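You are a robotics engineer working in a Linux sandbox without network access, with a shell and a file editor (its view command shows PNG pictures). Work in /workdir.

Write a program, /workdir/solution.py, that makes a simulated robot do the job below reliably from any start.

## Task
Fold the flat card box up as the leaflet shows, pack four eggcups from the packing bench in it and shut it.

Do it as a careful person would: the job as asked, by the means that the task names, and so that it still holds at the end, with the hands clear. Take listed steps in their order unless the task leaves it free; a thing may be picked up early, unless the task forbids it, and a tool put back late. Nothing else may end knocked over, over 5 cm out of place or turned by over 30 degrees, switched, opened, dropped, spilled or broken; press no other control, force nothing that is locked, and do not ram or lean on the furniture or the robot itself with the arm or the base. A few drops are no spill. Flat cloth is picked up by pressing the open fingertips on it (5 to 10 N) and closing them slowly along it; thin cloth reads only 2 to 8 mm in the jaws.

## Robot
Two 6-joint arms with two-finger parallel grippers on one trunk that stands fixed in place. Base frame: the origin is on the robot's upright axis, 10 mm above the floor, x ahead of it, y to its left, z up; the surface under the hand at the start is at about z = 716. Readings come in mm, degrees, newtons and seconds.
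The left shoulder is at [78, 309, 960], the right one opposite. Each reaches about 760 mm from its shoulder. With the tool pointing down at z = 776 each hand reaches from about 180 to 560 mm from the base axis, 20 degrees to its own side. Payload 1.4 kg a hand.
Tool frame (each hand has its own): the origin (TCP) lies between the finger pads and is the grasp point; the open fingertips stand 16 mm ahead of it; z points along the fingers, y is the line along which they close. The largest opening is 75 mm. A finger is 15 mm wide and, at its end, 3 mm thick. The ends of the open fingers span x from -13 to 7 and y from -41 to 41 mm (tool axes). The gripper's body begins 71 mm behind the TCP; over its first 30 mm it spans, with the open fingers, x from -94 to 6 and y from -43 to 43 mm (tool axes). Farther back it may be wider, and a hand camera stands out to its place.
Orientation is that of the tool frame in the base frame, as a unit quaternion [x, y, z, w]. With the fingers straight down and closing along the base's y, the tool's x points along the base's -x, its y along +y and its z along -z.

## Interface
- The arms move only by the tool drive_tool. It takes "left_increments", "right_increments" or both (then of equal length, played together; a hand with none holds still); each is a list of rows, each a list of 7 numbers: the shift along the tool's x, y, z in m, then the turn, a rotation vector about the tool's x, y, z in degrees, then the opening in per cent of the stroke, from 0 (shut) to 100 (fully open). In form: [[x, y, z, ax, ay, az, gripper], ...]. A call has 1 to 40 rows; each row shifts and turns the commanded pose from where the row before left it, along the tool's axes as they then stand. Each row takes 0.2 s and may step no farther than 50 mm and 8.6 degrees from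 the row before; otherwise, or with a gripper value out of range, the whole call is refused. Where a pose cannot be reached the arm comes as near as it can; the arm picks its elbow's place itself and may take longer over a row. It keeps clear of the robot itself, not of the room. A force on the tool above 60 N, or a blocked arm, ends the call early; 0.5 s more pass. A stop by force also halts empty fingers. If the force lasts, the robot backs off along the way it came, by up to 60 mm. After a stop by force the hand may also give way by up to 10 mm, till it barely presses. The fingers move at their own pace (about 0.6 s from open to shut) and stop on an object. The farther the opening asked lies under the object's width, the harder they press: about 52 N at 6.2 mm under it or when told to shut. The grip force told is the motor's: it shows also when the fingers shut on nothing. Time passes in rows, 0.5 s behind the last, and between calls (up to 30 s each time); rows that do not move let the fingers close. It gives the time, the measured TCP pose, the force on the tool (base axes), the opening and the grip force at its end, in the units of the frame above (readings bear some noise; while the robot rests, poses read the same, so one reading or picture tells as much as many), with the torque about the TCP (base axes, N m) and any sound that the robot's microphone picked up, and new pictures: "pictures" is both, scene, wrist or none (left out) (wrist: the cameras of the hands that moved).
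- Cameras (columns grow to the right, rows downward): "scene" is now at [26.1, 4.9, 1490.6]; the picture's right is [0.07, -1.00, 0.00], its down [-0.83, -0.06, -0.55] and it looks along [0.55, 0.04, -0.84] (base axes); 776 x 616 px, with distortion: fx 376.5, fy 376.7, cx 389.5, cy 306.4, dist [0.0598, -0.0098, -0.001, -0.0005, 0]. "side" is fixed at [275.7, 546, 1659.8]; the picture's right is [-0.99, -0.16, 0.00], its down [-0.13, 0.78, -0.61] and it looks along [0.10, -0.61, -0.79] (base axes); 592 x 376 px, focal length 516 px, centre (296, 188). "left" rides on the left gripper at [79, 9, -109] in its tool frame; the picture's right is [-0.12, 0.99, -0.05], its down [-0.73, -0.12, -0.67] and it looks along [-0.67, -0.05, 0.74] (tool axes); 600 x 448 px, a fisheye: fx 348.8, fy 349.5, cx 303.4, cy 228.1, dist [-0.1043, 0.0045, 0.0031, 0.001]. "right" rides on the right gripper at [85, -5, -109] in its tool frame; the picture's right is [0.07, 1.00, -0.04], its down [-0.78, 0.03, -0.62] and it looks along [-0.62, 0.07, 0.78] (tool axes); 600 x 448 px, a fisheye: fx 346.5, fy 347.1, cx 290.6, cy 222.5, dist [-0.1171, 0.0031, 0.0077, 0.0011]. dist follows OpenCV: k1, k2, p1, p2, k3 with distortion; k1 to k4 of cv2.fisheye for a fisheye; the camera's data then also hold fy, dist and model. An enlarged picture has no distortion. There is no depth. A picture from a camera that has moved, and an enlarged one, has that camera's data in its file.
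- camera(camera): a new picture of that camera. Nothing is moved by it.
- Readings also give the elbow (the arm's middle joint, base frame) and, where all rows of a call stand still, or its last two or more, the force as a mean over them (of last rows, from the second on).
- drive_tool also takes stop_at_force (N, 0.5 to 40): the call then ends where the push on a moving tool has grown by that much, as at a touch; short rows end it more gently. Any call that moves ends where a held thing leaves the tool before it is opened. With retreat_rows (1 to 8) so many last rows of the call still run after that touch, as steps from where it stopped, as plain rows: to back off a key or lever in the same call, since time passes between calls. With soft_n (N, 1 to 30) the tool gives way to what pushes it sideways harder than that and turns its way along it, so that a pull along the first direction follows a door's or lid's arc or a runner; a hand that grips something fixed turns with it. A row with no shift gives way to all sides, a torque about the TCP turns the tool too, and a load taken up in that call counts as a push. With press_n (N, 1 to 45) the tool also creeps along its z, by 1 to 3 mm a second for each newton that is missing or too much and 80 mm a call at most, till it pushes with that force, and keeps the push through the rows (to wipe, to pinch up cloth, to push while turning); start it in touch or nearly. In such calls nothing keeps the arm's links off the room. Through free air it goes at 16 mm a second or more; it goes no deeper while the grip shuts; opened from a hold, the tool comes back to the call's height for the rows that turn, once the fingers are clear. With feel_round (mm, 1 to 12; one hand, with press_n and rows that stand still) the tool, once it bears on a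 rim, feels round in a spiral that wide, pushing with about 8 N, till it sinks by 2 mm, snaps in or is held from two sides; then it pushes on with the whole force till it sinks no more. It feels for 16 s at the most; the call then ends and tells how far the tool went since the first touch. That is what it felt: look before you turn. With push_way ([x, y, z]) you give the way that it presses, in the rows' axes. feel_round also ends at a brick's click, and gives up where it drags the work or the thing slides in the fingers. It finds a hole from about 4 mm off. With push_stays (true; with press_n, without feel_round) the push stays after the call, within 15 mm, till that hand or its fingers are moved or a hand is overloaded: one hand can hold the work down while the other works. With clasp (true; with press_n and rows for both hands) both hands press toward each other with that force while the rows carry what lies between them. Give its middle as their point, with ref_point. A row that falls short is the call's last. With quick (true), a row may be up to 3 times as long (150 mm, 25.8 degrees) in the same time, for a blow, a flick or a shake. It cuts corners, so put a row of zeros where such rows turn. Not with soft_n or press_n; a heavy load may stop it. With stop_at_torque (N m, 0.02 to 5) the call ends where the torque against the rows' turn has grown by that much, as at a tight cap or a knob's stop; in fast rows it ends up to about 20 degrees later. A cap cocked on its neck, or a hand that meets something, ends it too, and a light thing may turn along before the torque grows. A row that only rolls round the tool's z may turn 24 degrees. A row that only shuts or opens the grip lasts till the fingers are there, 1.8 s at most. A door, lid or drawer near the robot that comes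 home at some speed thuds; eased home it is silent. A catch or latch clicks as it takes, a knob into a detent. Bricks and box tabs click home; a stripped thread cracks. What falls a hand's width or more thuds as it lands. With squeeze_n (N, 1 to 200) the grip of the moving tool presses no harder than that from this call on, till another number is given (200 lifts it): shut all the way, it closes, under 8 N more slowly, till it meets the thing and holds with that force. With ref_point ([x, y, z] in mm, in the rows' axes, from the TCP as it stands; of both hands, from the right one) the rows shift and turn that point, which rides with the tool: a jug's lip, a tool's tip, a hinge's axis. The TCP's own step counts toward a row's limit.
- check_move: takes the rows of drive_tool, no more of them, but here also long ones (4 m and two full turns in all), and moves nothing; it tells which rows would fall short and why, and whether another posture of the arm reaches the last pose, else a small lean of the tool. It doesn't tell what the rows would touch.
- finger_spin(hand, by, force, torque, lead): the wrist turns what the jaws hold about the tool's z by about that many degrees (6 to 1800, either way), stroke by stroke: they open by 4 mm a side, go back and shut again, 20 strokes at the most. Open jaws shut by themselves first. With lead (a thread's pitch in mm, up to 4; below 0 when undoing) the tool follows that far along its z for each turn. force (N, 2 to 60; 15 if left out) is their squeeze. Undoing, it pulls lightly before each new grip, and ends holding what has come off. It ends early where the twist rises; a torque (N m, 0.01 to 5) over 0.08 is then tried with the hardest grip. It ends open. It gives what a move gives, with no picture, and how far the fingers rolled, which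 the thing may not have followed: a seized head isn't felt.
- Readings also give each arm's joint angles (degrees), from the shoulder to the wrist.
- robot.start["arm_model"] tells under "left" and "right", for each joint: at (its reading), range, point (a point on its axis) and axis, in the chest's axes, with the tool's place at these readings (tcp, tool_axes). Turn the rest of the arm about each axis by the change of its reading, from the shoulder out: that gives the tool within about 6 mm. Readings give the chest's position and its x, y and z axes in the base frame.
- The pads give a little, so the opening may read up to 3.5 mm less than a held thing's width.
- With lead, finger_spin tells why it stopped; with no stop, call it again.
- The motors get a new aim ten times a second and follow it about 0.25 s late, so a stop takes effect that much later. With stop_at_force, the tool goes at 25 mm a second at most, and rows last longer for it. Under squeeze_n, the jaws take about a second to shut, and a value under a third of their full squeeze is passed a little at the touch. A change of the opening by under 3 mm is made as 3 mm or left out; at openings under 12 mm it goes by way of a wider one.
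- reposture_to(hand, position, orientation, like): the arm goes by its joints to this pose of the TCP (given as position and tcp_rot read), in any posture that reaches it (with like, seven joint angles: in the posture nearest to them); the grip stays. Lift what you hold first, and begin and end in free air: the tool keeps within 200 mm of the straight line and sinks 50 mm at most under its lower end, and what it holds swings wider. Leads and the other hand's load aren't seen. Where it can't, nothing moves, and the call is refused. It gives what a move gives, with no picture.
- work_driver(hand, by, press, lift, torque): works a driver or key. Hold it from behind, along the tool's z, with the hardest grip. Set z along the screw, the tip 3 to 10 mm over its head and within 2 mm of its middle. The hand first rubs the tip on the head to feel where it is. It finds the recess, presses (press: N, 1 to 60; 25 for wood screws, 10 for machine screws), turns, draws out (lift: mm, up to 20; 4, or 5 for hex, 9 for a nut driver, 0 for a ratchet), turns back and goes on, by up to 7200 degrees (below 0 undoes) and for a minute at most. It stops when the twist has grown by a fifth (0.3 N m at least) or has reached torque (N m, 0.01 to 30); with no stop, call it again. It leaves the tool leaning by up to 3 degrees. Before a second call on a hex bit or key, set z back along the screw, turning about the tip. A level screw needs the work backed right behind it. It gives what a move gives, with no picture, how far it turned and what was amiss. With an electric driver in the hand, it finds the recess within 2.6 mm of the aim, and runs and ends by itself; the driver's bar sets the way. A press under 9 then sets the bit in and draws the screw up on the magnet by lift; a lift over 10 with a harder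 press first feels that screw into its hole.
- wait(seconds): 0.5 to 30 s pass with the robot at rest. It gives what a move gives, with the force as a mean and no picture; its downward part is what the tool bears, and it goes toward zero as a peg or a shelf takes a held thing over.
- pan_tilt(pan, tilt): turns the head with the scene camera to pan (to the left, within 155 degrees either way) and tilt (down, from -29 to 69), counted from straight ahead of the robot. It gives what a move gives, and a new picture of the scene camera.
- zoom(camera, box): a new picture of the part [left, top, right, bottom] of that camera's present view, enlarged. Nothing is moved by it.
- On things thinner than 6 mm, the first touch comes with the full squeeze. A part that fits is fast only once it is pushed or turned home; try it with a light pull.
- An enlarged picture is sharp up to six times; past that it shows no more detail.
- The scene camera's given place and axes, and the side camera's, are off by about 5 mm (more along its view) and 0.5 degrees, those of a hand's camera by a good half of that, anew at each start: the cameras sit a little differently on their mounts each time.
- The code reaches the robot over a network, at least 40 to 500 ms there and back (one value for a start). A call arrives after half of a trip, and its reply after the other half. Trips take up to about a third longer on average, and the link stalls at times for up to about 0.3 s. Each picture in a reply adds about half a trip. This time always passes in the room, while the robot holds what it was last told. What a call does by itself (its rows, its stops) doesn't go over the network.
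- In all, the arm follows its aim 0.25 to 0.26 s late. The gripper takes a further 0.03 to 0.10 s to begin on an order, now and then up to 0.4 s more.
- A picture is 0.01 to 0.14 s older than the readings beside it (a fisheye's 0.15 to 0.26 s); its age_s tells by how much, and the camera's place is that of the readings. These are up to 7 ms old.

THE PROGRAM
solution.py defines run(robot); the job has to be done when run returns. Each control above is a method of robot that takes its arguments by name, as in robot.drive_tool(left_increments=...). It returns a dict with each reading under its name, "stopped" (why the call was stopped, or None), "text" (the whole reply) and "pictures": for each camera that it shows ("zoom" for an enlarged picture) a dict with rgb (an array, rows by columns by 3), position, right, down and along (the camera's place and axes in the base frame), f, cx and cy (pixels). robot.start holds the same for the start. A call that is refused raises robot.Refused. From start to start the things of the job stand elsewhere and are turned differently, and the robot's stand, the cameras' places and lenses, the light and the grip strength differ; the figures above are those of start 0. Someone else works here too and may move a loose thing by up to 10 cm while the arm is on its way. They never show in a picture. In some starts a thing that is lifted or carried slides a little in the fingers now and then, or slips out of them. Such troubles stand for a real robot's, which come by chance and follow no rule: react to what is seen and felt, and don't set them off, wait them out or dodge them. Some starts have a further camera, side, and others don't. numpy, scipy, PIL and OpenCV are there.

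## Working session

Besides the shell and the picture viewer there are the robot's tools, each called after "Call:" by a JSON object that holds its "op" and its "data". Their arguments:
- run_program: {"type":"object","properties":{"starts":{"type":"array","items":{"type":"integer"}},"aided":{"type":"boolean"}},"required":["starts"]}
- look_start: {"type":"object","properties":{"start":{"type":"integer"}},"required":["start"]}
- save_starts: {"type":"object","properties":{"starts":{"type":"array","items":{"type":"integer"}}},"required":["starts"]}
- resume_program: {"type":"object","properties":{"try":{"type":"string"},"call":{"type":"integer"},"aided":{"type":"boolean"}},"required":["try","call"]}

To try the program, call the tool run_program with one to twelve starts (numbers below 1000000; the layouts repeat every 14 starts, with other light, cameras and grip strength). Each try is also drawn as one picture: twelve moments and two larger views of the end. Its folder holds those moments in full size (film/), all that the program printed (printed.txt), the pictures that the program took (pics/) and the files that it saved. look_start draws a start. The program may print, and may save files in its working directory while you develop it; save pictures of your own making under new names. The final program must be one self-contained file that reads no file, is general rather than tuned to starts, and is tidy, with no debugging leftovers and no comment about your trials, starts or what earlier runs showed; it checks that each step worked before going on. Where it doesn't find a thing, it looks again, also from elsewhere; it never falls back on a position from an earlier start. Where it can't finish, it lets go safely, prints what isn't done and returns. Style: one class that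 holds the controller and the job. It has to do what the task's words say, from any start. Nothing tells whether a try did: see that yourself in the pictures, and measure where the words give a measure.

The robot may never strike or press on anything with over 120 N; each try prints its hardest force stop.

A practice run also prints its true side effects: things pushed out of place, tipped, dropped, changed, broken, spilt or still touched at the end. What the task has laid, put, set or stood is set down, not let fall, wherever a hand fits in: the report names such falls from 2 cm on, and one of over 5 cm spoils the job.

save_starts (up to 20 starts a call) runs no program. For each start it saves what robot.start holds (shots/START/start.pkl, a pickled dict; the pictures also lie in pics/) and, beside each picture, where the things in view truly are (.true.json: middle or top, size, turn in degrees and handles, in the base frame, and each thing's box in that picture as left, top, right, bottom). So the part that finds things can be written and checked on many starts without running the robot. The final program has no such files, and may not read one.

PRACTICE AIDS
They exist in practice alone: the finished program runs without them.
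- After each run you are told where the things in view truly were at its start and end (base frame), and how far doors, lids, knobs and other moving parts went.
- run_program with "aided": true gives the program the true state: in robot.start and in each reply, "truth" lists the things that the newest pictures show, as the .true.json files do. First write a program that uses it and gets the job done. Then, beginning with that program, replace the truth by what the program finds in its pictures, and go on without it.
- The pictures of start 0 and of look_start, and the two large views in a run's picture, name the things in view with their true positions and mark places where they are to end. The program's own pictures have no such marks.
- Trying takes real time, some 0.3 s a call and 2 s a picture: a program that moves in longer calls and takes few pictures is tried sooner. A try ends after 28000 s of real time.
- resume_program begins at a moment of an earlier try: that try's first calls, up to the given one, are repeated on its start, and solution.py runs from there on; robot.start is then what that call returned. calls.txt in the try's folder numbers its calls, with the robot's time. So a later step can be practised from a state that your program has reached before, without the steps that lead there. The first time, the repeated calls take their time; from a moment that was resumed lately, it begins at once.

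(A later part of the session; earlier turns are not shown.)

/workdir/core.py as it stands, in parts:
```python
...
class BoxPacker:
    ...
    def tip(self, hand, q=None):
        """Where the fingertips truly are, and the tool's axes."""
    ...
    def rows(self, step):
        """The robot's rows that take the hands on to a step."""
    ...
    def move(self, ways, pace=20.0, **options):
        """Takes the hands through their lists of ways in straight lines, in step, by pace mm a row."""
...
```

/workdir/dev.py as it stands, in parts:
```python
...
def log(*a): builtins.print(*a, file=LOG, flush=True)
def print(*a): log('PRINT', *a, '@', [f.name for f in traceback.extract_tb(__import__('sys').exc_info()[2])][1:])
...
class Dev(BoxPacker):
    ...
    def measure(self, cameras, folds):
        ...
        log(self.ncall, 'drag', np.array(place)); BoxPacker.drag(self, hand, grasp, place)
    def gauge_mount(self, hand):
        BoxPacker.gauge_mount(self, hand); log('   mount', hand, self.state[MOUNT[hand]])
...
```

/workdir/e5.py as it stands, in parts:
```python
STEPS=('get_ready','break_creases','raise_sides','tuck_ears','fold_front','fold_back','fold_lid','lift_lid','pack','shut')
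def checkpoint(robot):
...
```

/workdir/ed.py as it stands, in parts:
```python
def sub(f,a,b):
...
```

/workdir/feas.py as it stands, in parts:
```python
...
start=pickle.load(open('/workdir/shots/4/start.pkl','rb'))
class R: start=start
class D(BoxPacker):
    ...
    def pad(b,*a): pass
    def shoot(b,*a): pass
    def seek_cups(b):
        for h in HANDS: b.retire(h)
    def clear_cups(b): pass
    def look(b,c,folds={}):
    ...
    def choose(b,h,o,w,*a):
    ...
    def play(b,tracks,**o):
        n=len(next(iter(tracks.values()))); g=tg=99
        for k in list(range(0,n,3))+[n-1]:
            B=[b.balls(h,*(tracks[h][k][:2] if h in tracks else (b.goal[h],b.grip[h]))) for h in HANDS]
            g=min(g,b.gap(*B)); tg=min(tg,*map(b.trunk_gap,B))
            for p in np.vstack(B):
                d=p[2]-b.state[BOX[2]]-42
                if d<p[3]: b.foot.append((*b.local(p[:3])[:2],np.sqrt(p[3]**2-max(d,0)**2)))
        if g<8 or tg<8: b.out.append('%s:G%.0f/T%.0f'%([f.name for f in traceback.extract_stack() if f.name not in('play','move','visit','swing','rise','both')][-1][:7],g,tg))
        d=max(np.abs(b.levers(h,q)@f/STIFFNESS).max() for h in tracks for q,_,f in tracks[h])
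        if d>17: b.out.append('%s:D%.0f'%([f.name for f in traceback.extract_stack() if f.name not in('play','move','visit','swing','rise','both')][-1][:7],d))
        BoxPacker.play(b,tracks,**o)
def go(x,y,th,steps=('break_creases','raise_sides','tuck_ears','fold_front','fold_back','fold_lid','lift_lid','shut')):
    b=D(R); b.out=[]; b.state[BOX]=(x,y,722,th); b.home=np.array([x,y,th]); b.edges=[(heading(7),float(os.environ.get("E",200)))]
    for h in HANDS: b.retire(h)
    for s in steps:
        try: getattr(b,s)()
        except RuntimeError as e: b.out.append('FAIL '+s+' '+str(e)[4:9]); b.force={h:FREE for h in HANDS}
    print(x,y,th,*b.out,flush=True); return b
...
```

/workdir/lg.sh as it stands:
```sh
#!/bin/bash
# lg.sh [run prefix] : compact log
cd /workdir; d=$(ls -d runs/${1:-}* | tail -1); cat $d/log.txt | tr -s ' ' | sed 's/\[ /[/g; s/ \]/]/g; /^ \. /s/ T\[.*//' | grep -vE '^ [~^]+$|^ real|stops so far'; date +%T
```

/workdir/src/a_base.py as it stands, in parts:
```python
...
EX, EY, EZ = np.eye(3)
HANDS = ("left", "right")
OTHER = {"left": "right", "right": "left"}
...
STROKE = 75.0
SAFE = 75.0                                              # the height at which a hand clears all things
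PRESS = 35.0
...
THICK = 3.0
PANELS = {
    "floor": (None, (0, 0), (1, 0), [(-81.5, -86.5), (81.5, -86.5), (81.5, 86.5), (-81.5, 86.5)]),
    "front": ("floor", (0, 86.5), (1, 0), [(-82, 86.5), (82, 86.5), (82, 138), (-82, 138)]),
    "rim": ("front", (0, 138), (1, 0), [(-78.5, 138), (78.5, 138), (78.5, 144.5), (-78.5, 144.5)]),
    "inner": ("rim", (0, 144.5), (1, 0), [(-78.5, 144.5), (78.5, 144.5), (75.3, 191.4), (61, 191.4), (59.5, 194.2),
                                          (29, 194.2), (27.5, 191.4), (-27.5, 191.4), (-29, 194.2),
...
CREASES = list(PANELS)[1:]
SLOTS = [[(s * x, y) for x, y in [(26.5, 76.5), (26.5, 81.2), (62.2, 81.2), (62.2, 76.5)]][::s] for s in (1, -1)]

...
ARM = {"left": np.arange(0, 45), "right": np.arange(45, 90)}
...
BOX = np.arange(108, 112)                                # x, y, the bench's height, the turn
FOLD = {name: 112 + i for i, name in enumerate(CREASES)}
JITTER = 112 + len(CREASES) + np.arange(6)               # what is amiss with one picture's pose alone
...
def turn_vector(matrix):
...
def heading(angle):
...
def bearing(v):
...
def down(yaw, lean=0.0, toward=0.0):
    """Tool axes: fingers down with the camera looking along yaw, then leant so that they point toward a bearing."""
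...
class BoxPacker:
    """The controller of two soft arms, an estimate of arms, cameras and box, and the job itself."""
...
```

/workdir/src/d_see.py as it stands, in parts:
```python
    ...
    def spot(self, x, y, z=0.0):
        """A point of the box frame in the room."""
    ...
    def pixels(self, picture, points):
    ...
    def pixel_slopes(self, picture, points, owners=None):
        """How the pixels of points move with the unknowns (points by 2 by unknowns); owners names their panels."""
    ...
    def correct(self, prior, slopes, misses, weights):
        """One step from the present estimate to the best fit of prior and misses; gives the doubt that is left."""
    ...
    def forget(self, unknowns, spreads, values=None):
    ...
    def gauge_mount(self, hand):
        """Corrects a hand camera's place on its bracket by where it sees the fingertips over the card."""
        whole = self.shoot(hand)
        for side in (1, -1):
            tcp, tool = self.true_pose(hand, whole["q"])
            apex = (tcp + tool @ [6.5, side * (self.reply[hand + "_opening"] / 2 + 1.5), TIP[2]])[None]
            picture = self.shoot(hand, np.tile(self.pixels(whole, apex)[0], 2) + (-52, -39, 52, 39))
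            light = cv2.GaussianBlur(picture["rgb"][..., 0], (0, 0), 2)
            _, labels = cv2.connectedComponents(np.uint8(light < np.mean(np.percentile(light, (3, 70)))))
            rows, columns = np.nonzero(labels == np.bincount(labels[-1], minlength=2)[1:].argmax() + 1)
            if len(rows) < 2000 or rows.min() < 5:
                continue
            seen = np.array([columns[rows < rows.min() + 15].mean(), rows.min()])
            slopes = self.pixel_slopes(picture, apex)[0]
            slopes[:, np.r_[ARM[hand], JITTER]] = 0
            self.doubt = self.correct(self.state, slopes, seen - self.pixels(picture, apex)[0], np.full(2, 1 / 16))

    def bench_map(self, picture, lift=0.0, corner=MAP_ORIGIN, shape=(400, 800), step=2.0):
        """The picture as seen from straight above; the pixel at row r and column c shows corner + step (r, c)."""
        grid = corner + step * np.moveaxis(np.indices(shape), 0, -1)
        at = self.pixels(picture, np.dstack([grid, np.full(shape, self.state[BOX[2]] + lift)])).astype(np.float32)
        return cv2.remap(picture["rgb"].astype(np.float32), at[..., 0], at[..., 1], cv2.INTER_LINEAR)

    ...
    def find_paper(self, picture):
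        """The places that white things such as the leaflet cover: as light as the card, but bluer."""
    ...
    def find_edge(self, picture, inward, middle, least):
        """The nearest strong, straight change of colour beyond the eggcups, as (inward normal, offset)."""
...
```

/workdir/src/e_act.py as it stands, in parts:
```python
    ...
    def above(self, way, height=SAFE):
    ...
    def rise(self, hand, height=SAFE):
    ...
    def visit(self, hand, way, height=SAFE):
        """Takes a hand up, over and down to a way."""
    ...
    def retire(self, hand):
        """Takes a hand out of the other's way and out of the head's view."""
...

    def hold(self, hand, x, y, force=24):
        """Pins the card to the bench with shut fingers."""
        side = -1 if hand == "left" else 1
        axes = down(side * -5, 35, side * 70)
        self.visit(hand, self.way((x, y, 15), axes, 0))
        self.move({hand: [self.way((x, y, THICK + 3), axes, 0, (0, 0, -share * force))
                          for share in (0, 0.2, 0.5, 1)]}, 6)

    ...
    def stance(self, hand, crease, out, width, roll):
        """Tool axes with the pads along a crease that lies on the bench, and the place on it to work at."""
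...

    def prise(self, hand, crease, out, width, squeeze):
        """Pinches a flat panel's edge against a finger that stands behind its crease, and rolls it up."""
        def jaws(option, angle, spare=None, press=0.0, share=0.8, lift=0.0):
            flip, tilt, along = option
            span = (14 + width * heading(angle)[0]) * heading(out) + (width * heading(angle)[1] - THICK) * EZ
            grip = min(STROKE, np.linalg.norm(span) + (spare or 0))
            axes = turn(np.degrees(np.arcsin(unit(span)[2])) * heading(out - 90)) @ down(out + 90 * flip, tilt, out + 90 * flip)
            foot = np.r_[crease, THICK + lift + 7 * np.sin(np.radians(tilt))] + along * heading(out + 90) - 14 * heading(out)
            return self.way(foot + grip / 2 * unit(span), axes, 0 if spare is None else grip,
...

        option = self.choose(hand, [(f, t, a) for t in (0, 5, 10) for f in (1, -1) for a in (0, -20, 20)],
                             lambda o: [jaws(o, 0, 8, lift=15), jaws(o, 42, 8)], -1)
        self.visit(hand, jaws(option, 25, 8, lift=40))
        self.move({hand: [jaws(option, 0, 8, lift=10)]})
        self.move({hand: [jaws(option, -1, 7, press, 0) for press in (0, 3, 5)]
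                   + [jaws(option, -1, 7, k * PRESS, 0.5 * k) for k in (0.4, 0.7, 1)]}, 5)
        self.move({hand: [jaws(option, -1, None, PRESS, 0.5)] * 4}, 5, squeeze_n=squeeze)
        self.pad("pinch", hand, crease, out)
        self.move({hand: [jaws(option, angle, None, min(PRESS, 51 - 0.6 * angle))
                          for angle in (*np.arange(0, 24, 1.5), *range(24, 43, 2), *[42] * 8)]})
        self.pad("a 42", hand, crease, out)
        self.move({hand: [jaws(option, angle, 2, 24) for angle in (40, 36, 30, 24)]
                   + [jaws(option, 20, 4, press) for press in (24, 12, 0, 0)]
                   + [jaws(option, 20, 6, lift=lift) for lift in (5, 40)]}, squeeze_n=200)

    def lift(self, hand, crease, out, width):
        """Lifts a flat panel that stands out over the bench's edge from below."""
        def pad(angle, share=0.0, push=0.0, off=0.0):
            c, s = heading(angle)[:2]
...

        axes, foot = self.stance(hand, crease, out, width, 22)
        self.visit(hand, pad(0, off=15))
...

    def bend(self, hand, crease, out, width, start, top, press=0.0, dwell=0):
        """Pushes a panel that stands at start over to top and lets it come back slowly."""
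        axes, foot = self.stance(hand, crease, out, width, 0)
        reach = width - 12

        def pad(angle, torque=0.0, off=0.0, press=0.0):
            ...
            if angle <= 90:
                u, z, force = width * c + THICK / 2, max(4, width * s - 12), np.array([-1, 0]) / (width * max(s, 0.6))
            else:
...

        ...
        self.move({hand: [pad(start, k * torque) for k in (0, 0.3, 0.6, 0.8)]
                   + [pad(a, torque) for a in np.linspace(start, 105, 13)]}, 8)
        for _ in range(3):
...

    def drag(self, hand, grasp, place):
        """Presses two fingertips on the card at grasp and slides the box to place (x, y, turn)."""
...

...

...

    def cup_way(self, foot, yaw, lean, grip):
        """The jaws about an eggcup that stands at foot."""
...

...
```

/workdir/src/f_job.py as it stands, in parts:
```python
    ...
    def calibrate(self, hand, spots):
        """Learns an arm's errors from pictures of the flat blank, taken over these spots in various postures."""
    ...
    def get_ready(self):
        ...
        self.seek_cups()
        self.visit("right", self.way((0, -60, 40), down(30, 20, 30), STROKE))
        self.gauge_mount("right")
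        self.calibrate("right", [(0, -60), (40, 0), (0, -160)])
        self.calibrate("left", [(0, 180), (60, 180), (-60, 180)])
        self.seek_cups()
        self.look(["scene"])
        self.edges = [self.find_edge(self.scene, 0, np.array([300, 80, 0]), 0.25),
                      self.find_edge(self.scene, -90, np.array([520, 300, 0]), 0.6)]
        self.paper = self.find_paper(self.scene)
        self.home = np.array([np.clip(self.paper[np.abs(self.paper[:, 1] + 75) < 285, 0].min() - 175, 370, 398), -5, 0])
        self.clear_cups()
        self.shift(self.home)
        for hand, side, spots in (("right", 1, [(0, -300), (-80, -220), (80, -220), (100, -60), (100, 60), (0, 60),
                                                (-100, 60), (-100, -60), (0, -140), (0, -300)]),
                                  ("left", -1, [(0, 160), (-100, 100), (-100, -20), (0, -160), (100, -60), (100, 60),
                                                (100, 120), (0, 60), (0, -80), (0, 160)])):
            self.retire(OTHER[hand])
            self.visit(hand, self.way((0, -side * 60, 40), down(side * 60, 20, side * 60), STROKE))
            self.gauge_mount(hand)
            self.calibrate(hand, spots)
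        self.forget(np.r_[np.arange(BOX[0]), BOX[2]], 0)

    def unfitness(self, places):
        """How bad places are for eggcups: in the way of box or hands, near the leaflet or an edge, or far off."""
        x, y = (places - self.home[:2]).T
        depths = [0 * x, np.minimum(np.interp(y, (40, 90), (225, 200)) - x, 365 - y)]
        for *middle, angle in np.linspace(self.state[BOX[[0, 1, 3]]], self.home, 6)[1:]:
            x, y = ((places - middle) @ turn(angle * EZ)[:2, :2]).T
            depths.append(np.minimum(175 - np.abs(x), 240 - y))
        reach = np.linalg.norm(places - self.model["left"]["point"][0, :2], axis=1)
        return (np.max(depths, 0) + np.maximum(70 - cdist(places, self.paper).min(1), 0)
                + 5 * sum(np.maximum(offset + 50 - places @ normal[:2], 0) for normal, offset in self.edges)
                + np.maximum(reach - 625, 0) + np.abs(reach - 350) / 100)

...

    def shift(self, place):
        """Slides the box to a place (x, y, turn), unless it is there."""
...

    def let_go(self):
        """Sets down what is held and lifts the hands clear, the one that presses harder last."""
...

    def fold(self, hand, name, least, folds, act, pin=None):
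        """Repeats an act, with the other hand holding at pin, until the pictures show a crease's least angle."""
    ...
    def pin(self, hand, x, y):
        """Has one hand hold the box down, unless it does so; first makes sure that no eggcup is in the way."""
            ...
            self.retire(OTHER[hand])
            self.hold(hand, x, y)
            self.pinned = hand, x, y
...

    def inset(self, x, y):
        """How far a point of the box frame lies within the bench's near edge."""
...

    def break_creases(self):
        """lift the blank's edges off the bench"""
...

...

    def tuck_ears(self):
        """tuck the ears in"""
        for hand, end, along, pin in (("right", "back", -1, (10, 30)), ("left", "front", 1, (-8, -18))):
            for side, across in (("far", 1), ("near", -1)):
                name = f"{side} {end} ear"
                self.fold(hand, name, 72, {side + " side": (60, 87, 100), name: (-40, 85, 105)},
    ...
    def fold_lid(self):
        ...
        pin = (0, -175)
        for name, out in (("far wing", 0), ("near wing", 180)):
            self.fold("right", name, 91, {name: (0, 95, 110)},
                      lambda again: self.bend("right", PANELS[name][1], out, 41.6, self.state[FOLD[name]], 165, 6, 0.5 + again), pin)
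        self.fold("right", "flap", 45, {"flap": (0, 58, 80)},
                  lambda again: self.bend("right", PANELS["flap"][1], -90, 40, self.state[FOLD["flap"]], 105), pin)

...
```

```bash
cd /workdir && for s in 6 5; do ./lg.sh 064_start$s | grep -v '^ \. ' | grep -vE 'carry|mount|cal ' | cut -c1-130 | head -16; done; for s in 13 1 4; do echo == $s; ./lg.sh 064_start$s | grep -E -A1 'drag|PRINT' | grep -v '^--' | cut -c1-130 | head -22; done
```

```text
26 LOOK s339/341 [441.6 -273. 22.3] err [2.8 3. -0.1] 
72 drag [398. -5. 0.]
82 LOOK s0/341 [398. -5. 0.] err [-16. 104. -28.] LOST
83 LOOK s0/341 [398. -5. 0.] err [-16. 104. -28.] LOST
86 LOOK s339/341 [417.8 -107.9 28.] err [3.8 1.1 -0.] 
87 drag [398. -5. 0.]
97 LOOK s0/341 [398. -5. 0.] err [-7. 39. -27.] LOST
98 LOOK s0/341 [398. -5. 0.] err [-7. 39. -27.] LOST
101 LOOK s338/341 [409.7 -43.2 27.2] err [4.7 0.8 0.2] 
102 drag [398. -5. 0.]
112 LOOK s0/341 [398. -5. 0.] err [10. 13. -26.] LOST
113 LOOK s0/341 [398. -5. 0.] err [10. 13. -26.] LOST
116 LOOK s339/341 [392.3 -17.1 26.2] err [4.3 0.9 0.2] 
117 drag [398. -5. 0.]
127 LOOK s0/341 [398. -5. 0.] err [10. 13. -26.] LOST
128 LOOK s0/341 [398. -5. 0.] err [10. 13. -26.] LOST
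26 LOOK s324/341 [348.2 -166.1 31.5] err [-10.1 7.4 -0.2] 
72 drag [370. -5. 0.]
82 LOOK s0/341 [370. -5. 0.] err [30. 116. -32.] LOST
83 LOOK s0/341 [370. -5. 0.] err [30. 116. -32.] LOST
86 LOOK s305/341 [331.2 -114.2 31.9] err [-8.8 6.8 -0.1] 
87 drag [370. -5. 0.]
97 LOOK s0/341 [370. -5. 0.] err [25. 106. -31.] LOST
98 LOOK s0/341 [370. -5. 0.] err [25. 106. -31.] LOST
101 LOOK s312/341 [336.1 -104.2 30.7] err [-8.9 6.8 -0.3] 
102 drag [370. -5. 0.]
112 LOOK s0/341 [370. -5. 0.] err [20. 96. -30.] LOST
113 LOOK s0/341 [370. -5. 0.] err [20. 96. -30.] LOST
116 LOOK s318/341 [340.9 -94. 29.7] err [-9.1 7. -0.3] 
117 drag [370. -5. 0.]
127 LOOK s0/341 [370. -5. 0.] err [16. 88. -29.] LOST
128 LOOK s0/341 [370. -5. 0.] err [16. 88. -29.] LOST
== 13
62 drag [398. -5. 0.]
72 LOOK s0/341 [398. -5. 0.] err [-23. 52. -8.] LOST
77 drag [398. -5. 0.]
87 LOOK s0/341 [398. -5. 0.] err [-13. 30. -8.] LOST
92 drag [398. -5. 0.]
102 LOOK s336/341 [401.5 -18. 8.2] err [-2.5 4. -0.8] 
103 drag [398. -5. 0.]
113 LOOK s337/341 [401.1 -16.4 8.1] err [-2.9 5.6 -0.9] 
PRINT While trying to stand the eggcups aside, slide the blank between the hands and gauge the arms: the box does not slide to its
 mount right [6.1 -2.2 31.6 0. -0.2 0.]
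140 drag [398. -5. 0.]
150 LOOK s339/341 [401.4 -13.5 7.8] err [-2.6 8.5 -1.2] 
151 drag [398. -5. 0.]
161 LOOK s339/341 [401.2 -12.7 7.6] err [-2.8 9.3 -1.4] 
162 drag [398. -5. 0.]
172 LOOK s338/341 [400.6 -11.6 7.5] err [-3.4 9.4 -0.5] 
173 drag [398. -5. 0.]
183 LOOK s336/341 [400.1 -11. 7.3] err [-2.9 10. -0.7] 
PRINT While trying to stand the eggcups aside, slide the blank between the hands and gauge the arms: the box does not slide to its
 mount right [0.3 -1.6 19.8 -0.5 1.1 0.2]
210 drag [398. -5. 0.]
220 LOOK s338/341 [399.8 -11.3 7.3] err [-3.2 9.7 -0.7] 
== 1
62 drag [398. -5. 0.]
72 LOOK s0/341 [398. -5. 0.] err [-23. 52. -8.] LOST
77 drag [398. -5. 0.]
87 LOOK s0/341 [398. -5. 0.] err [-13. 30. -8.] LOST
92 drag [398. -5. 0.]
102 LOOK s336/341 [401.5 -18. 8.2] err [-2.5 4. -0.8] 
103 drag [398. -5. 0.]
113 LOOK s337/341 [401.1 -16.4 8.1] err [-2.9 5.6 -0.9] 
PRINT While trying to stand the eggcups aside, slide the blank between the hands and gauge the arms: the box does not slide to its
 mount right [6.1 -2.2 31.6 0. -0.2 0.]
140 drag [398. -5. 0.]
150 LOOK s339/341 [401.4 -13.5 7.8] err [-2.6 8.5 -1.2] 
151 drag [398. -5. 0.]
161 LOOK s339/341 [401.2 -12.7 7.6] err [-2.8 9.3 -1.4] 
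162 drag [398. -5. 0.]
172 LOOK s338/341 [400.6 -11.6 7.5] err [-3.4 9.4 -0.5] 
173 drag [398. -5. 0.]
183 LOOK s336/341 [400.1 -11. 7.3] err [-2.9 10. -0.7] 
PRINT While trying to stand the eggcups aside, slide the blank between the hands and gauge the arms: the box does not slide to its
 mount right [0.3 -1.6 19.8 -0.5 1.1 0.2]
210 drag [398. -5. 0.]
220 LOOK s338/341 [399.8 -11.3 7.3] err [-3.2 9.7 -0.7] 
== 4
73 drag [398. -5. 0.]
83 LOOK s339/341 [398.8 -10.5 -3.6] err [2.8 2.5 0.4] 
84 drag [398. -5. 0.]
94 LOOK s338/341 [401. -5.9 -1.8] err [2. 3.1 0.2] 
192 drag [398. -5. 0.]
202 LOOK s339/341 [398.4 -6.3 -0.4] err [2.4 2.7 -0.4] 
PRINT While trying to raise the sides: the near side does not stay folded @ ['raise_sides', 'fold']
312 drag [398. -5. 0.]
322 LOOK s297/357 [400.1 -10. 5.] err [2.1 3. -0.] 
323 drag [398. -5. 0.]
333 LOOK s297/358 [396. -5.6 2.6] err [2. 2.4 -0.4] 
PRINT While folding the near back ear: the right hand cannot reach [370. -150. 733.] @ ['<lambda>', 'tuck', 'move']
394 LOOK s143/218 r141/240 [419.3 -7. 15.6] err [1.5 2.6 0.2] NS=93(95) NBE=-41(-43) 
PRINT While folding the near back ear: the right hand cannot reach [370. -151. 733.] @ ['<lambda>', 'tuck', 'move']
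408 LOOK s141/223 r139/242 [419.4 -8. 15.5] err [1.1 2.9 -0.1] NS=93(95) NBE=-41(-43) 
PRINT While folding the near back ear: the right hand cannot reach [370. -153. 733.] @ ['<lambda>', 'tuck', 'move']
422 LOOK s144/227 r138/241 [420.7 -9.4 15.4] err [1.4 3. -0.] NS=93(95) NBE=-41(-43) 
PRINT While folding the near back ear: the right hand cannot reach [371. -154. 733.] @ ['<lambda>', 'tuck', 'move']
436 LOOK s143/222 r136/242 [421.3 -10.1 15.3] err [1.6 2.5 0.1] NS=93(95) NBE=-41(-43) 
PRINT While trying to tuck the ears in: the near back ear does not stay folded @ ['tuck_ears', 'fold']
441 LOOK s255/358 [421.1 -10.1 15.3] err [1.1 2.9 0.3] 
PRINT While folding the near back ear: the right hand cannot reach [371. -154. 733.] @ ['<lambda>', 'tuck', 'move']
```

```bash
cd /workdir && sed -i 's|ls -d runs/${1:-}\* |ls -d runs/${1:-*} |' lg.sh && ./lg.sh 064_start4 | sed -n '/checkpoint get_ready/,/394 LOOK/p' | cut -c1-150 | grep -vE 'pinch|drag'; echo; ./lg.sh 064_start1 | sed -n '/checkpoint get_ready/,$p' | grep -vE 'pinch' | cut -c1-130 | head -24; ./lg.sh 064_start13 | grep -E 'mount|cal ' | cut -c1-100;  ./lg.sh 064_start5 | grep -E 'mount|cal ' | cut -c1-100 | head -3
```

```text
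== checkpoint get_ready call 147 t 294.4 T[399 -9 718 -2 t0] 
 edges [(1, 232), (-93, -434)] home [398. -5. 0.]
 . 153 a 42 u 44.0 v 2 z 36.7 Fu -4.4 Fv -0.1 Fz -26.5 g 50.4 14
156 LOOK s290/291 l256/256 [400. -11.4 -2.] err [2. 2.8 0.] inner=8(12) 
 . 164 a 42 u 41.1 v -1 z 33.0 Fu -4.9 Fv -0.0 Fz -25.2 g 44.5 18
167 LOOK s290/291 l257/257 [398.3 -17.8 -2.2] err [1.9 2.6 0.2] inner=18(22) 
 . 176 a 42 u -6.6 v 0 z 3.5 Fu -3.4 Fv -1.5 Fz -24.3 g 0.0 0
179 LOOK s260/261 r190/197 [388.6 -18.9 -2.2] err [2.2 2.9 -0.] FS=10(10) 
 . 187 a 42 u -10.7 v 0 z 2.4 Fu -4.3 Fv -0.7 Fz -23.2 g 0.4 0
190 LOOK s325/326 r215/239 [377.8 -20.1 -1.9] err [2.1 2.6 -0.2] FW=10(8) 
202 LOOK s339/341 [398.4 -6.3 -0.4] err [2.4 2.7 -0.4] 
 . 209 a 42 u 31.5 v 1 z 24.1 Fu -4.9 Fv 0.3 Fz -24.7 g 39.5 20
212 LOOK s337/341 r212/257 [398.4 1.1 -0.7] err [2.1 2.3 0.3] flap=11(13) 
 . 220 a 42 u -1.6 v 3 z 6.2 Fu -2.2 Fv -0.8 Fz -25.2 g 0.9 0
223 LOOK s236/238 r215/220 [402.4 0.7 -0.3] err [1.8 2.3 0.] NS=13(13) 
 . 231 a 42 u 35.6 v 2 z 26.1 Fu -3.8 Fv -0.1 Fz -26.0 g 39.6 19
234 LOOK s300/307 r237/249 [401.5 2.2 0.5] err [1.9 2.5 0.2] NW=11(14) 
== checkpoint break_creases call 236 t 507.8 T[400 0 718 0 t0] inner=21.6? flap=12.6 FS=10.5? FW=7.6 NS=12.7 NW=13.6
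238 LOOK s337/341 [401.6 2.4 0.4] err [1.6 2.4 0.4] 
250 carry [326. 371.] [322. 366.] True
253 LOOK s256/259 [401.7 2.1 0.4] err [2.1 2.5 0.1] 
 . 257 torque 145 u -1.2 v -44 z 44.6 Fu -4.7 Fv 0.6 Fz -0.7 g 50.4 2
 . 258 torque 177 u -9.4 v -44 z 43.7 Fu -4.3 Fv 1.0 Fz -2.0 g 50.3 1
 . 260 bent u -32.6 v -41 z 20.3 Fu -6.3 Fv -0.7 Fz -12.7 g 50.6 3
 . 261 off u 18.9 v -42 z 35.9 Fu -0.1 Fv 0.1 Fz 0.5 g 50.1 0
264 LOOK s166/178 r138/184 [398.8 0.9 -1.6] err [2.2 2.5 0.1] FS=90(87) FFE=-20(-14) FBE=-13(-14) 
 . 269 torque 145 u -36.3 v 36 z 42.7 Fu -0.2 Fv 0.3 Fz -0.4 g 50.1 0
 . 271 bent u -53.6 v 57 z 3.3 Fu -0.0 Fv 1.0 Fz -3.1 g 50.1 0
 . 272 off u 18.6 v 40 z 34.1 Fu 0.2 Fv 0.1 Fz 1.0 g 50.1 0
275 LOOK s154/156 r144/175 [403.2 0.1 0.8] err [1.6 2.3 -0.1] FFE=-20(-14) NS=13(13) NFE=-0(0) NBE=-0(0) 
 . 280 torque 145 u -36.9 v 36 z 44.1 Fu -0.5 Fv -0.0 Fz -1.0 g 50.1 0
 . 282 bent u -48.9 v 54 z 3.4 Fu -2.3 Fv 0.5 Fz -10.7 g 50.1 1
 . 283 off u 18.5 v 43 z 35.3 Fu 0.0 Fv -0.6 Fz -0.7 g 50.1 0
286 LOOK s152/155 r142/172 [409.5 -0.6 4.] err [1.5 2.4 -0.1] FFE=-20(-14) NS=15(14) NFE=-1(0) NBE=1(0) 
 . 291 torque 145 u -40.1 v 35 z 44.4 Fu -0.7 Fv -0.3 Fz -1.9 g 50.1 0
 . 293 bent u -45.5 v 50 z 3.1 Fu -3.0 Fv 0.7 Fz -15.2 g 50.2 1
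 . 294 off u 17.2 v 42 z 36.5 Fu 0.2 Fv -0.2 Fz 0.1 g 50.1 0
297 LOOK s158/160 r141/172 [414.9 -0.7 7.] err [1.3 2.3 -0.1] FFE=-20(-14) NS=15(15) NFE=-1(0) NBE=-0(0) 
 . 302 torque 145 u -37.9 v 34 z 46.5 Fu -0.5 Fv 0.5 Fz -0.4 g 50.1 0
 . 304 bent u -41.8 v 47 z 3.1 Fu -3.2 Fv 1.0 Fz -18.6 g 50.2 1
 . 305 off u 15.3 v 42 z 34.8 Fu 0.4 Fv 0.3 Fz 1.9 g 50.1 0
308 LOOK s158/161 r142/175 [423.8 1.1 11.6] err [1.2 2.5 -0.2] FFE=-20(-14) NS=17(16) NFE=-1(0) NBE=1(0) 
PRINT While trying to raise the sides: the near side does not stay folded @ ['raise_sides', 'fold']
322 LOOK s297/357 [400.1 -10. 5.] err [2.1 3. -0.] 
333 LOOK s297/358 [396. -5.6 2.6] err [2. 2.4 -0.4] 
335 LOOK s300/358 [396. -5.6 2.6] err [2. 2.4 -0.4] 
339 LOOK s232/273 [395.9 -5.6 2.6] err [1.9 2.6 -0.1] FFE=-20(-14) 
 . 343 torque 145 u 17.9 v 49 z 35.2 Fu -6.3 Fv -0.6 Fz -1.8 g 50.4 3
 . 344 torque 191 u 17.7 v 49 z 35.3 Fu -7.4 Fv -0.7 Fz -2.3 g 50.7 3
 . 345 torque 237 u 17.6 v 49 z 36.1 Fu -8.7 Fv -1.0 Fz -3.2 g 50.8 5
 . 348 bent u 9.0 v 60 z 9.5 Fu -8.7 Fv 0.7 Fz -13.8 g 51.2 6
 . 349 off u 19.1 v 39 z 34.3 Fu 0.2 Fv 0.4 Fz 1.5 g 50.1 0
352 LOOK s0/80 r0/89 [395.9 -5.6 2.6] err [-24.9 -1.2 -12.5] FFE=-20(-14) NS=90(29) NFE=-20(0) NBE=-20(0) LOST
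357 LOOK s0/266 [395.9 -5.6 2.6] err [-21.1 1.4 -12.4] NS=90() NFE=-20() NBE=-20() LOST
360 LOOK s289/356 [418.2 -5. 15.4] err [1.2 2. 0.4] NS=28() NFE=-3() NBE=0() 
362 LOOK s287/356 [418.3 -5. 15.4] err [1.3 2. 0.4] 
366 LOOK s228/272 [418. -4.7 15.4] err [1.2 2.7 0.1] 
 . 370 torque 145 u -3.6 v 41 z 40.5 Fu -3.9 Fv 0.1 Fz -1.1 g 50.4 2
 . 371 torque 166 u -7.1 v 41 z 40.2 Fu -4.5 Fv -0.4 Fz -2.5 g 50.4 2
 . 373 bent u -38.5 v 40 z 16.2 Fu -5.3 Fv 0.1 Fz -18.0 g 50.4 2
 . 374 off u 17.7 v 41 z 34.0 Fu 0.1 Fv -0.2 Fz -0.4 g 50.1 0
377 LOOK s105/144 r100/173 [418.2 -5. 15.7] err [1. 2.2 0.2] NS=93(95) NFE=-42(-43) NBE=-45(-43) 
== checkpoint raise_sides call 379 t 872.3 T[417 -7 718 16 t0] inner=21.5 flap=12.6? FS=86.8 FFE=-13.5 FBE=-13.4 FW=7.6? NS=95.3 NFE=-43.0 NBE=-43.0 N
 choose tuck right 33 room -55 
 . 382 30 u -11.8 v -45 z 7.4 Fu -0.6 Fv 0.3 Fz 0.1 g 0.0 39
 . 384 top u -11.3 v 11 z 21.3 Fu -0.1 Fv 1.6 Fz -1.0 g 17.6 1
 . 385 off u -34.0 v -31 z 21.2 Fu -0.0 Fv 0.0 Fz -0.6 g 55.1 0
388 LOOK s158/227 r116/231 [418.7 -5.1 15.5] err [1.5 2.5 0.2] FS=86(84) FBE=88(86) 
 choose tuck right 33 room -16 
PRINT While folding the near back ear: the right hand cannot reach [370. -150. 733.] @ ['<lambda>', 'tuck', 'move']
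394 LOOK s143/218 r141/240 [419.3 -7. 15.6] err [1.5 2.6 0.2] NS=93(95) NBE=-41(-43) 

== checkpoint get_ready call 140 t 249.7 T[394 -13 727 -2 t0] 
 edges [(8, 314), (-84, -346)] home [398. -5. 0.]
 . 147 a 42 u 42.2 v 2 z 35.8 Fu -3.6 Fv 0.4 Fz -27.9 g 49.7 15
150 LOOK s287/290 l246/264 [399. -17. -1.8] err [5.2 4. 0.2] inner=11(12) 
 . 159 a 42 u -3.9 v -2 z 5.8 Fu -3.3 Fv -1.1 Fz -25.9 g 0.0 0
162 LOOK s255/257 r195/196 [400.5 -16.7 -1.8] err [5.1 3.9 -0.1] FS=8(8) 
 . 170 a 42 u 37.8 v -1 z 31.5 Fu -5.9 Fv 0.3 Fz -23.1 g 47.2 25
173 LOOK s253/257 r188/194 [393.7 -15.9 -1.7] err [5.3 3.7 -0.] FS=17(17) 
 . 181 a 42 u -2.6 v -2 z 5.1 Fu -6.2 Fv 0.2 Fz -21.1 g 0.0 38
184 LOOK s325/327 r220/237 [392. -16.3 -2.3] err [5.3 4.1 0.2] FW=10(8) 
 . 192 a 42 u 35.8 v 2 z 26.9 Fu -5.5 Fv 0.3 Fz -24.5 g 39.1 20
195 LOOK s337/341 r242/251 [391.5 -16. -2.3] err [5.5 3.8 -0.3] flap=11(12) 
199 LOOK s337/341 [391.5 -15.8 -2.3] err [5.5 4.2 -0.3] 
203 LOOK s257/259 [392. -16.5 -2.4] err [5.4 4.1 -0.] 
 . 207 lifted u 33.5 v 20 z 21.9 Fu -2.2 Fv 1.0 Fz 5.0 g 75.1 1
210 LOOK s160/167 r151/154 [393.7 -17.1 -1.5] err [5.5 3.9 -0.1] NS=17(17) 
 . 215 lifted u 5.3 v -26 z 24.3 Fu -1.3 Fv 0.1 Fz 1.2 g 75.1 1
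218 LOOK s217/220 r234/248 [401.1 -15.9 5.3] err [5.1 3.9 0.] NW=-0(1) 
 . 223 lifted u -5.9 v 5 z 31.0 Fu -1.1 Fv -0.2 Fz 0.7 g 74.9 1
226 LOOK s242/246 r238/251 [409.4 -14.5 14.1] err [5.4 3.5 -0.] NW=1(1) 
 . 236 a 42 u 35.7 v 0 z 27.6 Fu -3.6 Fv -0.1 Fz -26.9 g 39.2 29
239 LOOK s306/311 r232/256 [407.7 -13.6 15.1] err [5.3 4.3 0.] NW=12(14) 
== checkpoint break_creases call 241 t 481.1 T[402 -18 727 15 t0] inner=11.7? flap=12.4 FS=17.2 FW=8.4 NS=17.2 NW=13.5
241 drag [398. -5. 0.]
 mount right [-1.6 1.8 4.2 -0.1 -0.1 0.1]
16 cal r171/180 r97/99 r175/180 [482.2 -179.1 733. 9.9] T[487 -184 732 10 t0] lid=0.0
24 cal l205/219 l66/67 l266/278 [483.8 -180.4 732.7 9.8] T[487 -184 732 10 t0] lid=0.0?
 mount right [6.1 -2.2 31.6 0. -0.2 0.]
128 cal r148/172 r47/74 r89/198 [401.9 -13.8 728.2 7.8] T[404 -22 732 9 t0] lid=-0.0
136 cal l216/240 l68/69 l260/277 [401.6 -14.1 728.7 7.9] T[404 -22 732 9 t0] lid=-0.0?
 mount right [0.3 -1.6 19.8 -0.5 1.1 0.2]
198 cal r153/178 r77/87 r133/205 [400.4 -11.6 733. 7.5] T[403 -21 732 8 t0] lid=-0.0
206 cal l218/235 l70/70 l258/276 [400.3 -11.5 733. 7.5] T[403 -21 732 8 t0] lid=-0.0?
 mount right [14. -3.6 44.5 0.1 0.5 -2.]
16 cal r0/173 r0/67 r0/192 [351.2 -167.9 719.7 31.4] T[358 -174 717 32 t0] lid=0.0
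23 cal l214/250 l196/225 l91/162 [348.1 -166. 720.2 31.5] T[358 -174 717 32 t0] lid=0.0?
```

```bash
cd /workdir
ls runs/064_start5/p0[01]*right.jpg | head -4; python3 mont.py tmp/a.png 3 0.5 $(ls runs/064_start5/p0[01]*right.jpg | head -3) $(ls runs/064_start13/p1[12]*right.jpg | head -3)
```

```text
runs/064_start5/p008_right.jpg
runs/064_start5/p009_right.jpg
runs/064_start5/p010_right.jpg
runs/064_start5/p012_right.jpg
```

View /workdir/tmp/a.png

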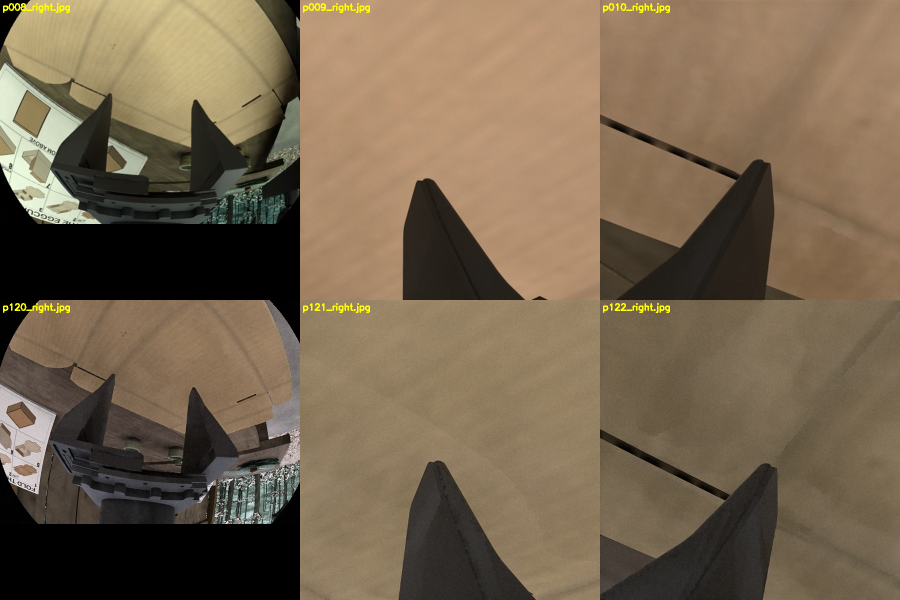

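```bash
cd /workdir && cat > tmp/ed1.py <<'E'
from ed import sub
def cut(f,a,b,new):
    s=open(f).read(); i=s.index(a); j=s.index(b,i); open(f,'w').write(s[:i]+new+s[j:])
sub('src/d_see.py','''        whole = self.shoot(hand)
''','''        ahead = bearing(self.spot(0, 0) - self.model[hand]["point"][0]) - self.state[BOX[3]]
        self.visit(hand, self.way(32 * EZ - 50 * heading(ahead) - 10 * EY, down(ahead, 20, ahead), STROKE))
        whole = self.shoot(hand)
''')
cut('src/d_see.py','            if len(rows) < 2000','    def bench_map','''            if len(rows) < 2000:
                continue
            miss = (columns[rows < rows.min() + 15].mean(), rows.min()) - self.pixels(picture, apex)[0]
            slopes = self.pixel_slopes(picture, apex)[0]
            slopes[:, np.r_[ARM[hand], JITTER]] = 0
            if np.linalg.norm(miss) < 200:
                self.doubt = self.correct(self.state, slopes, miss, np.full(2, 1 / 16))

''')
cut('src/e_act.py','    def hold(self','    # ----','''    def hold(self, hand, x, y):
        """Pins the card to the bench with shut fingers."""
        def fingers(option, z=THICK + 3, press=0.0):
            lean, toward = option
            return self.way((x, y, z), down(toward - 75 * side, lean, toward), 0, (0, 0, -press))

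        side = -1 if hand == "left" else 1
        ahead = bearing(self.spot(x, y) - self.model[hand]["point"][0]) - self.state[BOX[3]]
        option = self.choose(hand, [(lean, toward) for lean in (35, 43, 50, 56) for toward in (70 * side, ahead)],
                             lambda o: [fingers(o), self.above(fingers(o))], 2)
        self.visit(hand, fingers(option, 15))
        self.move({hand: [fingers(option, press=press) for press in (0, 5, 14, 28)]}, 6)

''')
cut('src/e_act.py','        option = self.choose(hand, [(f, t, a) for t in (0, 5, 10)','    def lift(','''        option = self.choose(hand, [(f, t, a) for t in (0, 5, 10) for f in (1, -1) for a in (0, -20, 20)],
                             lambda o: [jaws(o, 0, 8, lift=15), jaws(o, 42, 8)], -1)
        self.visit(hand, jaws(option, 20, 8, lift=40))
        self.move({hand: [jaws(option, 0, 10, lift=22)]})
        if not self.measure([hand], {}):
            raise RuntimeError("the box is not where it was")
        for top, force in ((28, squeeze), (50, 16)):
            self.move({hand: [jaws(option, -1, 8, press, 0) for press in (0, 3, 5)]
                       + [jaws(option, -1, 7, k * PRESS, 0.5 * k) for k in (0.4, 0.7, 1)]}, 5)
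            self.move({hand: [jaws(option, -1, None, PRESS, 0.5)] * 4}, 5, squeeze_n=force)
            self.move({hand: [jaws(option, angle, None, np.clip(51 - 0.6 * angle, 24, PRESS))
                              for angle in (*np.linspace(0, top, 20), *[top] * 8)]})
            self.pad("a %d" % top, hand, crease, out)
            self.move({hand: [jaws(option, k * top, 2, 24) for k in (0.95, 0.85, 0.7, 0.55)]
                       + [jaws(option, top / 3, 8, press) for press in (24, 12, 0, 0)]
                       + [jaws(option, top / 3, 8, lift=4)]}, squeeze_n=200)

''')
sub('src/e_act.py','''u, z, force = width * c + THICK / 2, max(4, width * s - 12), np.array([-1, 0]) / (width * max(s, 0.6))''',
'''u, z = width * c + THICK / 2, max(4, width * s - 12 - 5 * c)
                force = np.array([-1 - 0.2 * c, 0]) / (width * max(s, 0.55))''')
sub('src/e_act.py','np.linspace(start, 105, 13)]','np.linspace(start, 105, 20)]')
cut('src/e_act.py','    def drag(self','    def cup_way','''    def drag(self, place):
        """Takes a raised side by its faces and slides the box to a place (x, y, turn)."""
        def jaws(option, share, grip, z=22.0, off=0.0):
            across, flip, tilt = option
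            self.state[BOX] = start + share * (end - start)
            way = self.way((across * (81 + off), -25, z), down(90 * flip, tilt, 90 * flip), grip)
            self.state[BOX] = start
            return way

        start, end = self.state[BOX], np.insert(np.array(place, float), 2, self.state[BOX[2]])
        sides = [across for across, name in ((-1, "near side"), (1, "far side")) if self.state[FOLD[name]] > 40]
        option = self.choose("right", [(a, f, t) for t in (10, 20, 30, 0, 40) for f in (1, -1) for a in sides],
                             lambda o: [jaws(o, share, STROKE, z) for share in (0, 1) for z in (22, SAFE)], 5)
        self.visit("right", jaws(option, 0, STROKE, off=8))
        self.move({"right": [jaws(option, 0, grip, off=grip / 8) for grip in (60, 45, 30, 15, 0, 0, 0, 0)]}, squeeze_n=35)
        self.move({"right": [jaws(option, share, 0, 30) for share in np.linspace(0, 1, 8)]}, 12)
        last, pull = jaws(option, 1, 0, 30), np.zeros(6)
        for _ in range(2):
            point, axes = self.tip("right")
            self.pad("dragged", "right", (0, 0), 0)
            pull += np.r_[0.1 * np.clip(last.point - point, -15, 15)[:2], 0, 0, 0, 120 * turn_vector(last.axes @ axes.T)[2]]
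            self.move({"right": [last._replace(force=pull.copy())]})
        self.move({"right": [jaws(option, 1, grip, 26, grip / 8) for grip in (0, 0, 15, 35, 55, STROKE)]}, squeeze_n=200)
        self.state[BOX] = end
        self.rise("right")

''')
cut('src/f_job.py','        self.visit("right", self.way((0, -60, 40)','    def unfitness','''        self.gauge_mount("right")
        self.calibrate("right", [(0, -60), (60, 0), (-80, 20), (-80, -80), (0, -160), (60, -80)])
        self.calibrate("left", [(0, 180), (60, 180), (-60, 180), (-40, 100)])
        self.seek_cups()
        self.look(["scene"])
        self.edges = [self.find_edge(self.scene, 0, np.array([300, 80, 0]), 0.25),
                      self.find_edge(self.scene, -90, np.array([520, 300, 0]), 0.6)]
        self.paper = self.find_paper(self.scene)
        self.home = np.array([np.clip(self.paper[np.abs(self.paper[:, 1] + 75) < 285, 0].min() - 175, 370, 398), -5, 0])
        self.clear_cups()

    def fetch_blank(self):
        """slide the blank between the hands"""
        across = 1 if self.spot(-81, -30)[0] < 300 else -1
        name = "far side" if across > 0 else "near side"
        self.break_crease(name, -50)
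        self.fold("right", name, 46, {name: (10, 57, 75)},
                  lambda again: self.bend("right", name, 108), (-25 * across, 40))
        self.shift(self.home)

    def gauge_arms(self):
        """gauge the arms over the blank"""
        for hand, spots in (("right", [(0, -300), (-60, -220), (80, -220), (90, -60), (90, 60), (0, 60), (-90, 60),
                                       (-90, -60), (0, -140), (0, -300)]),
                            ("left", [(0, 160), (-90, 100), (-90, -20), (0, -160), (90, -60), (90, 60), (90, 120),
                                      (0, 60), (0, -80), (0, 160)])):
            self.retire(OTHER[hand])
            self.gauge_mount(hand)
            self.calibrate(hand, spots)
        self.forget(np.r_[np.arange(BOX[0]), BOX[2]], 0)

''')
sub('src/f_job.py','stand the eggcups aside, slide the blank between the hands and gauge the arms','find the things and stand the eggcups aside')
cut('src/f_job.py','    def shift(self','    def let_go','''    def shift(self, place, slack=1.0):
        """Slides the box to a place (x, y, turn), unless it is there."""
        for again in range(5):
            if (np.abs(self.state[BOX[[0, 1, 3]]] - place) < (slack + again / 4) * np.array([8, 12, 3])).all():
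                return
            self.let_go()
            self.retire("left")
            self.drag(place)
            self.retire("right")
            self.look(["scene"], {name: (40, self.state[FOLD[name]], 100) for name in ("near side", "far side")
                                  if 40 < self.state[FOLD[name]] < 75})
        raise RuntimeError("the box does not slide to its place")

''')
cut('src/f_job.py','    def break_creases','    def tuck_ears','''    def break_crease(self, name, y):
        """Raises a flat panel's edge so far that a finger can get behind it; y is where to work on a side or wing."""
        def act(again):
            if self.inset(*crease) < 17:
                self.pin("left", 25, max(y + 50, -180))
                self.lift(hand, name)
            else:
                self.retire(OTHER[hand])
                self.prise(hand, name, crease, 21 + 4 * again)

        hand = "left" if y > 0 else "right"
        crease = (PANELS[name][1][0] or np.clip(55 - self.inset(0, y), 0, 40), y)
        self.fold(hand, name, 16, {name: (0, 24, 45)}, act)

    def break_creases(self):
        """lift the blank's edges off the bench"""
        for name, y in (("inner", 138), ("far side", -70), ("far wing", -230), ("flap", -299), ("near side", -30),
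                        ("near wing", -230)):
            self.shift(self.home, 1.8)
            self.break_crease(name, y)

    def raise_sides(self):
        """raise the sides"""
        for side, across in (("far", 1), ("near", -1)):
            name = side + " side"
            self.shift(self.home, 1.5)
            self.fold("right", name, 84, {name: (0, 90, 110), side + " front ear": (-50, -20, 10),
                                          side + " back ear": (-50, -20, 10)},
                      lambda again: self.bend("right", name, 150 + 3 * again, 11 + 2 * again, 10), (-25 * across, 5))

''')
sub('src/f_job.py','''            self.hold(hand, x, y)''','''            self.hold(hand, max(x, 25 - self.inset(0, y)), y)''')
sub('src/f_job.py','''self.bend("right", PANELS[name][1], out, 41.6, self.state[FOLD[name]], 165''','''self.bend("right", name, 165''')
sub('src/f_job.py','''for name, out in (("far wing", 0), ("near wing", 180)):''','''for name in ("far wing", "near wing"):''')
sub('src/f_job.py','''self.bend("right", PANELS["flap"][1], -90, 40, self.state[FOLD["flap"]], 105)''','''self.bend("right", "flap", 105)''')
sub('src/f_job.py','''        for hand, end, along, pin in (("right", "back", -1, (10, 30)), ("left", "front", 1, (-8, -18))):
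''','''        for hand, end, along, pin in (("right", "back", -1, (10, 30)), ("left", "front", 1, (-8, -18))):
            self.shift(self.home, 1.8)
''')
sub('src/e_act.py','def prise(self, hand, crease, out, width, squeeze):','def prise(self, hand, name, crease, squeeze):')
sub('src/e_act.py','''        option = self.choose(hand, [(f, t, a) for t in (0, 5, 10)''','''        out, width = FLAPS[name]
        option = self.choose(hand, [(f, t, a) for t in (0, 5, 10)''')
sub('src/e_act.py','def lift(self, hand, crease, out, width):','def lift(self, hand, name):')
sub('src/e_act.py','''        axes, foot = self.stance(hand, crease, out, width, 22)''','''        crease, (out, width) = PANELS[name][1], FLAPS[name]
        axes, foot = self.stance(hand, crease, out, width, 22)''')
sub('src/e_act.py','def bend(self, hand, crease, out, width, start, top,','def bend(self, hand, name, top,')
sub('src/e_act.py','''"""Pushes a panel that stands at start over to top and lets it come back slowly."""
''','''"""Pushes a raised panel over to the angle top and lets it come back slowly."""
        crease, (out, width), start = PANELS[name][1], FLAPS[name], self.state[FOLD[name]]
''')
sub('src/a_base.py','SLOTS = [','''FLAPS = {"far side": (0, 50.2), "near side": (180, 50.2), "far wing": (0, 41.6), "near wing": (180, 41.6),
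         "inner": (90, 53.4), "flap": (-90, 40.0)}       # which way the free panels point, and their widths
SLOTS = [''')
sub('e5.py',"'get_ready',","'get_ready','fetch_blank','gauge_arms',")
sub('feas.py',"steps=('break_creases'","steps=('fetch_blank','break_creases'")
sub('feas.py',"    def shoot(b,*a): pass\n","    def shoot(b,*a): pass\n    def measure(b,*a): return True\n")
cut('dev.py','    def drag(','    def gauge_mount','''    def drag(self, place):
        log(self.ncall, 'drag', np.array(place)); BoxPacker.drag(self, place)
''')
E
PYTHONPATH=. python3 tmp/ed1.py && cat >> ed.py <<'E'
def cut(f,a,b,new):
    s=open(f).read(); i=s.index(a); j=s.index(b,i); open(f,'w').write(s[:i]+new+s[j:])
E
./mk.sh && cat > a19.py <<'E'
from feas import *
L=[(380,-240,-17,220,-7),(502,-292,-2,319,7),(516,-275,17,286,7),(494,-183,25,298,5),(351,-161,-9,223,0),(358,-174,32,239,5),(439,-276,22,256,-5),(410,-264,2,229,2),(409,-245,-27,217,-5),(366,-256,3,250,0),(518,-193,-33,256,1),(537,-54,-19,268,-1),(460,-295,-1,263,0),(487,-184,10,358,5)]
for i,(x,y,th,e,a) in list(enumerate(L))[int(sys.argv[1])::2]:
    b=D(R); b.out=[]; b.state[BOX]=(x,y,722,th); b.home=np.array([398,-5,0]); b.edges=[(heading(a),e)]
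    for h in HANDS: b.retire(h)
    try: b.fetch_blank()
    except RuntimeError as e: b.out.append('FAIL '+str(e)[4:])
    print(i,*b.out)
E
sed -i 's/^class R: start=start/class R: start=start\nS.print=lambda *a: D.out.append(a) or print("PRINT",*a)/; s/if d>17:/if d>24:/' feas.py; (python3 a19.py 0 & python3 a19.py 1; wait) | cut -c1-250; (E=360 python3 feas.py 398,-5,0 & python3 feas.py 398,-5,0 370,-5,0; wait)
```

```text
0 let_go:G-1/T99
PRINT While folding the near side: the right hand cannot reach [ 444. -349.  743.]
2 prise:1j hold:D29 stance:1j
4 let_go:G-1/T53
6 stance:-8a bend:G7/T99 bend:G-10/T99 bend:G-33/T99 bend:G-24/T99 bend:G-32/T99 bend:G-32/T99 view:G0/T99
8 stance:-1a bend:G-0/T44 bend:G2/T48 view:G1/T70 let_go:G-24/T99 retire:G-10/T99
10 hold:D26 stance:-5a bend:G-9/T99 bend:G-10/T99 bend:G-15/T99 bend:G-7/T99 bend:G-15/T99 bend:G-5/T99 view:G-4/T99 view:G7/T99 let_go:G-23/T99 retire:G-15/T99
12 hold:D30
1 hold:D32
3 stance:0j
5 stance:-3a
7
9 let_go:G-1/T45
11 stance:-12a bend:G-10/T99 bend:G-21/T99 bend:G-18/T99 bend:G-13/T99 bend:G-15/T99 bend:G0/T99 view:G2/T99 view:G-8/T99 let_go:G-25/T99 retire:G-26/T99
13
398.0 -5.0 0.0 view:G6/T82 let_go:G-34/T82 retire:G-11/T99 let_go:G4/T99
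398.0 -5.0 0.0 let_go:G-1/T99 view:G7/T97 let_go:G-23/T97 retire:G-15/T99 let_go:G4/T99
370.0 -5.0 0.0 view:G5/T54 let_go:G-34/T54 retire:G-14/T96 let_go:G4/T99
```

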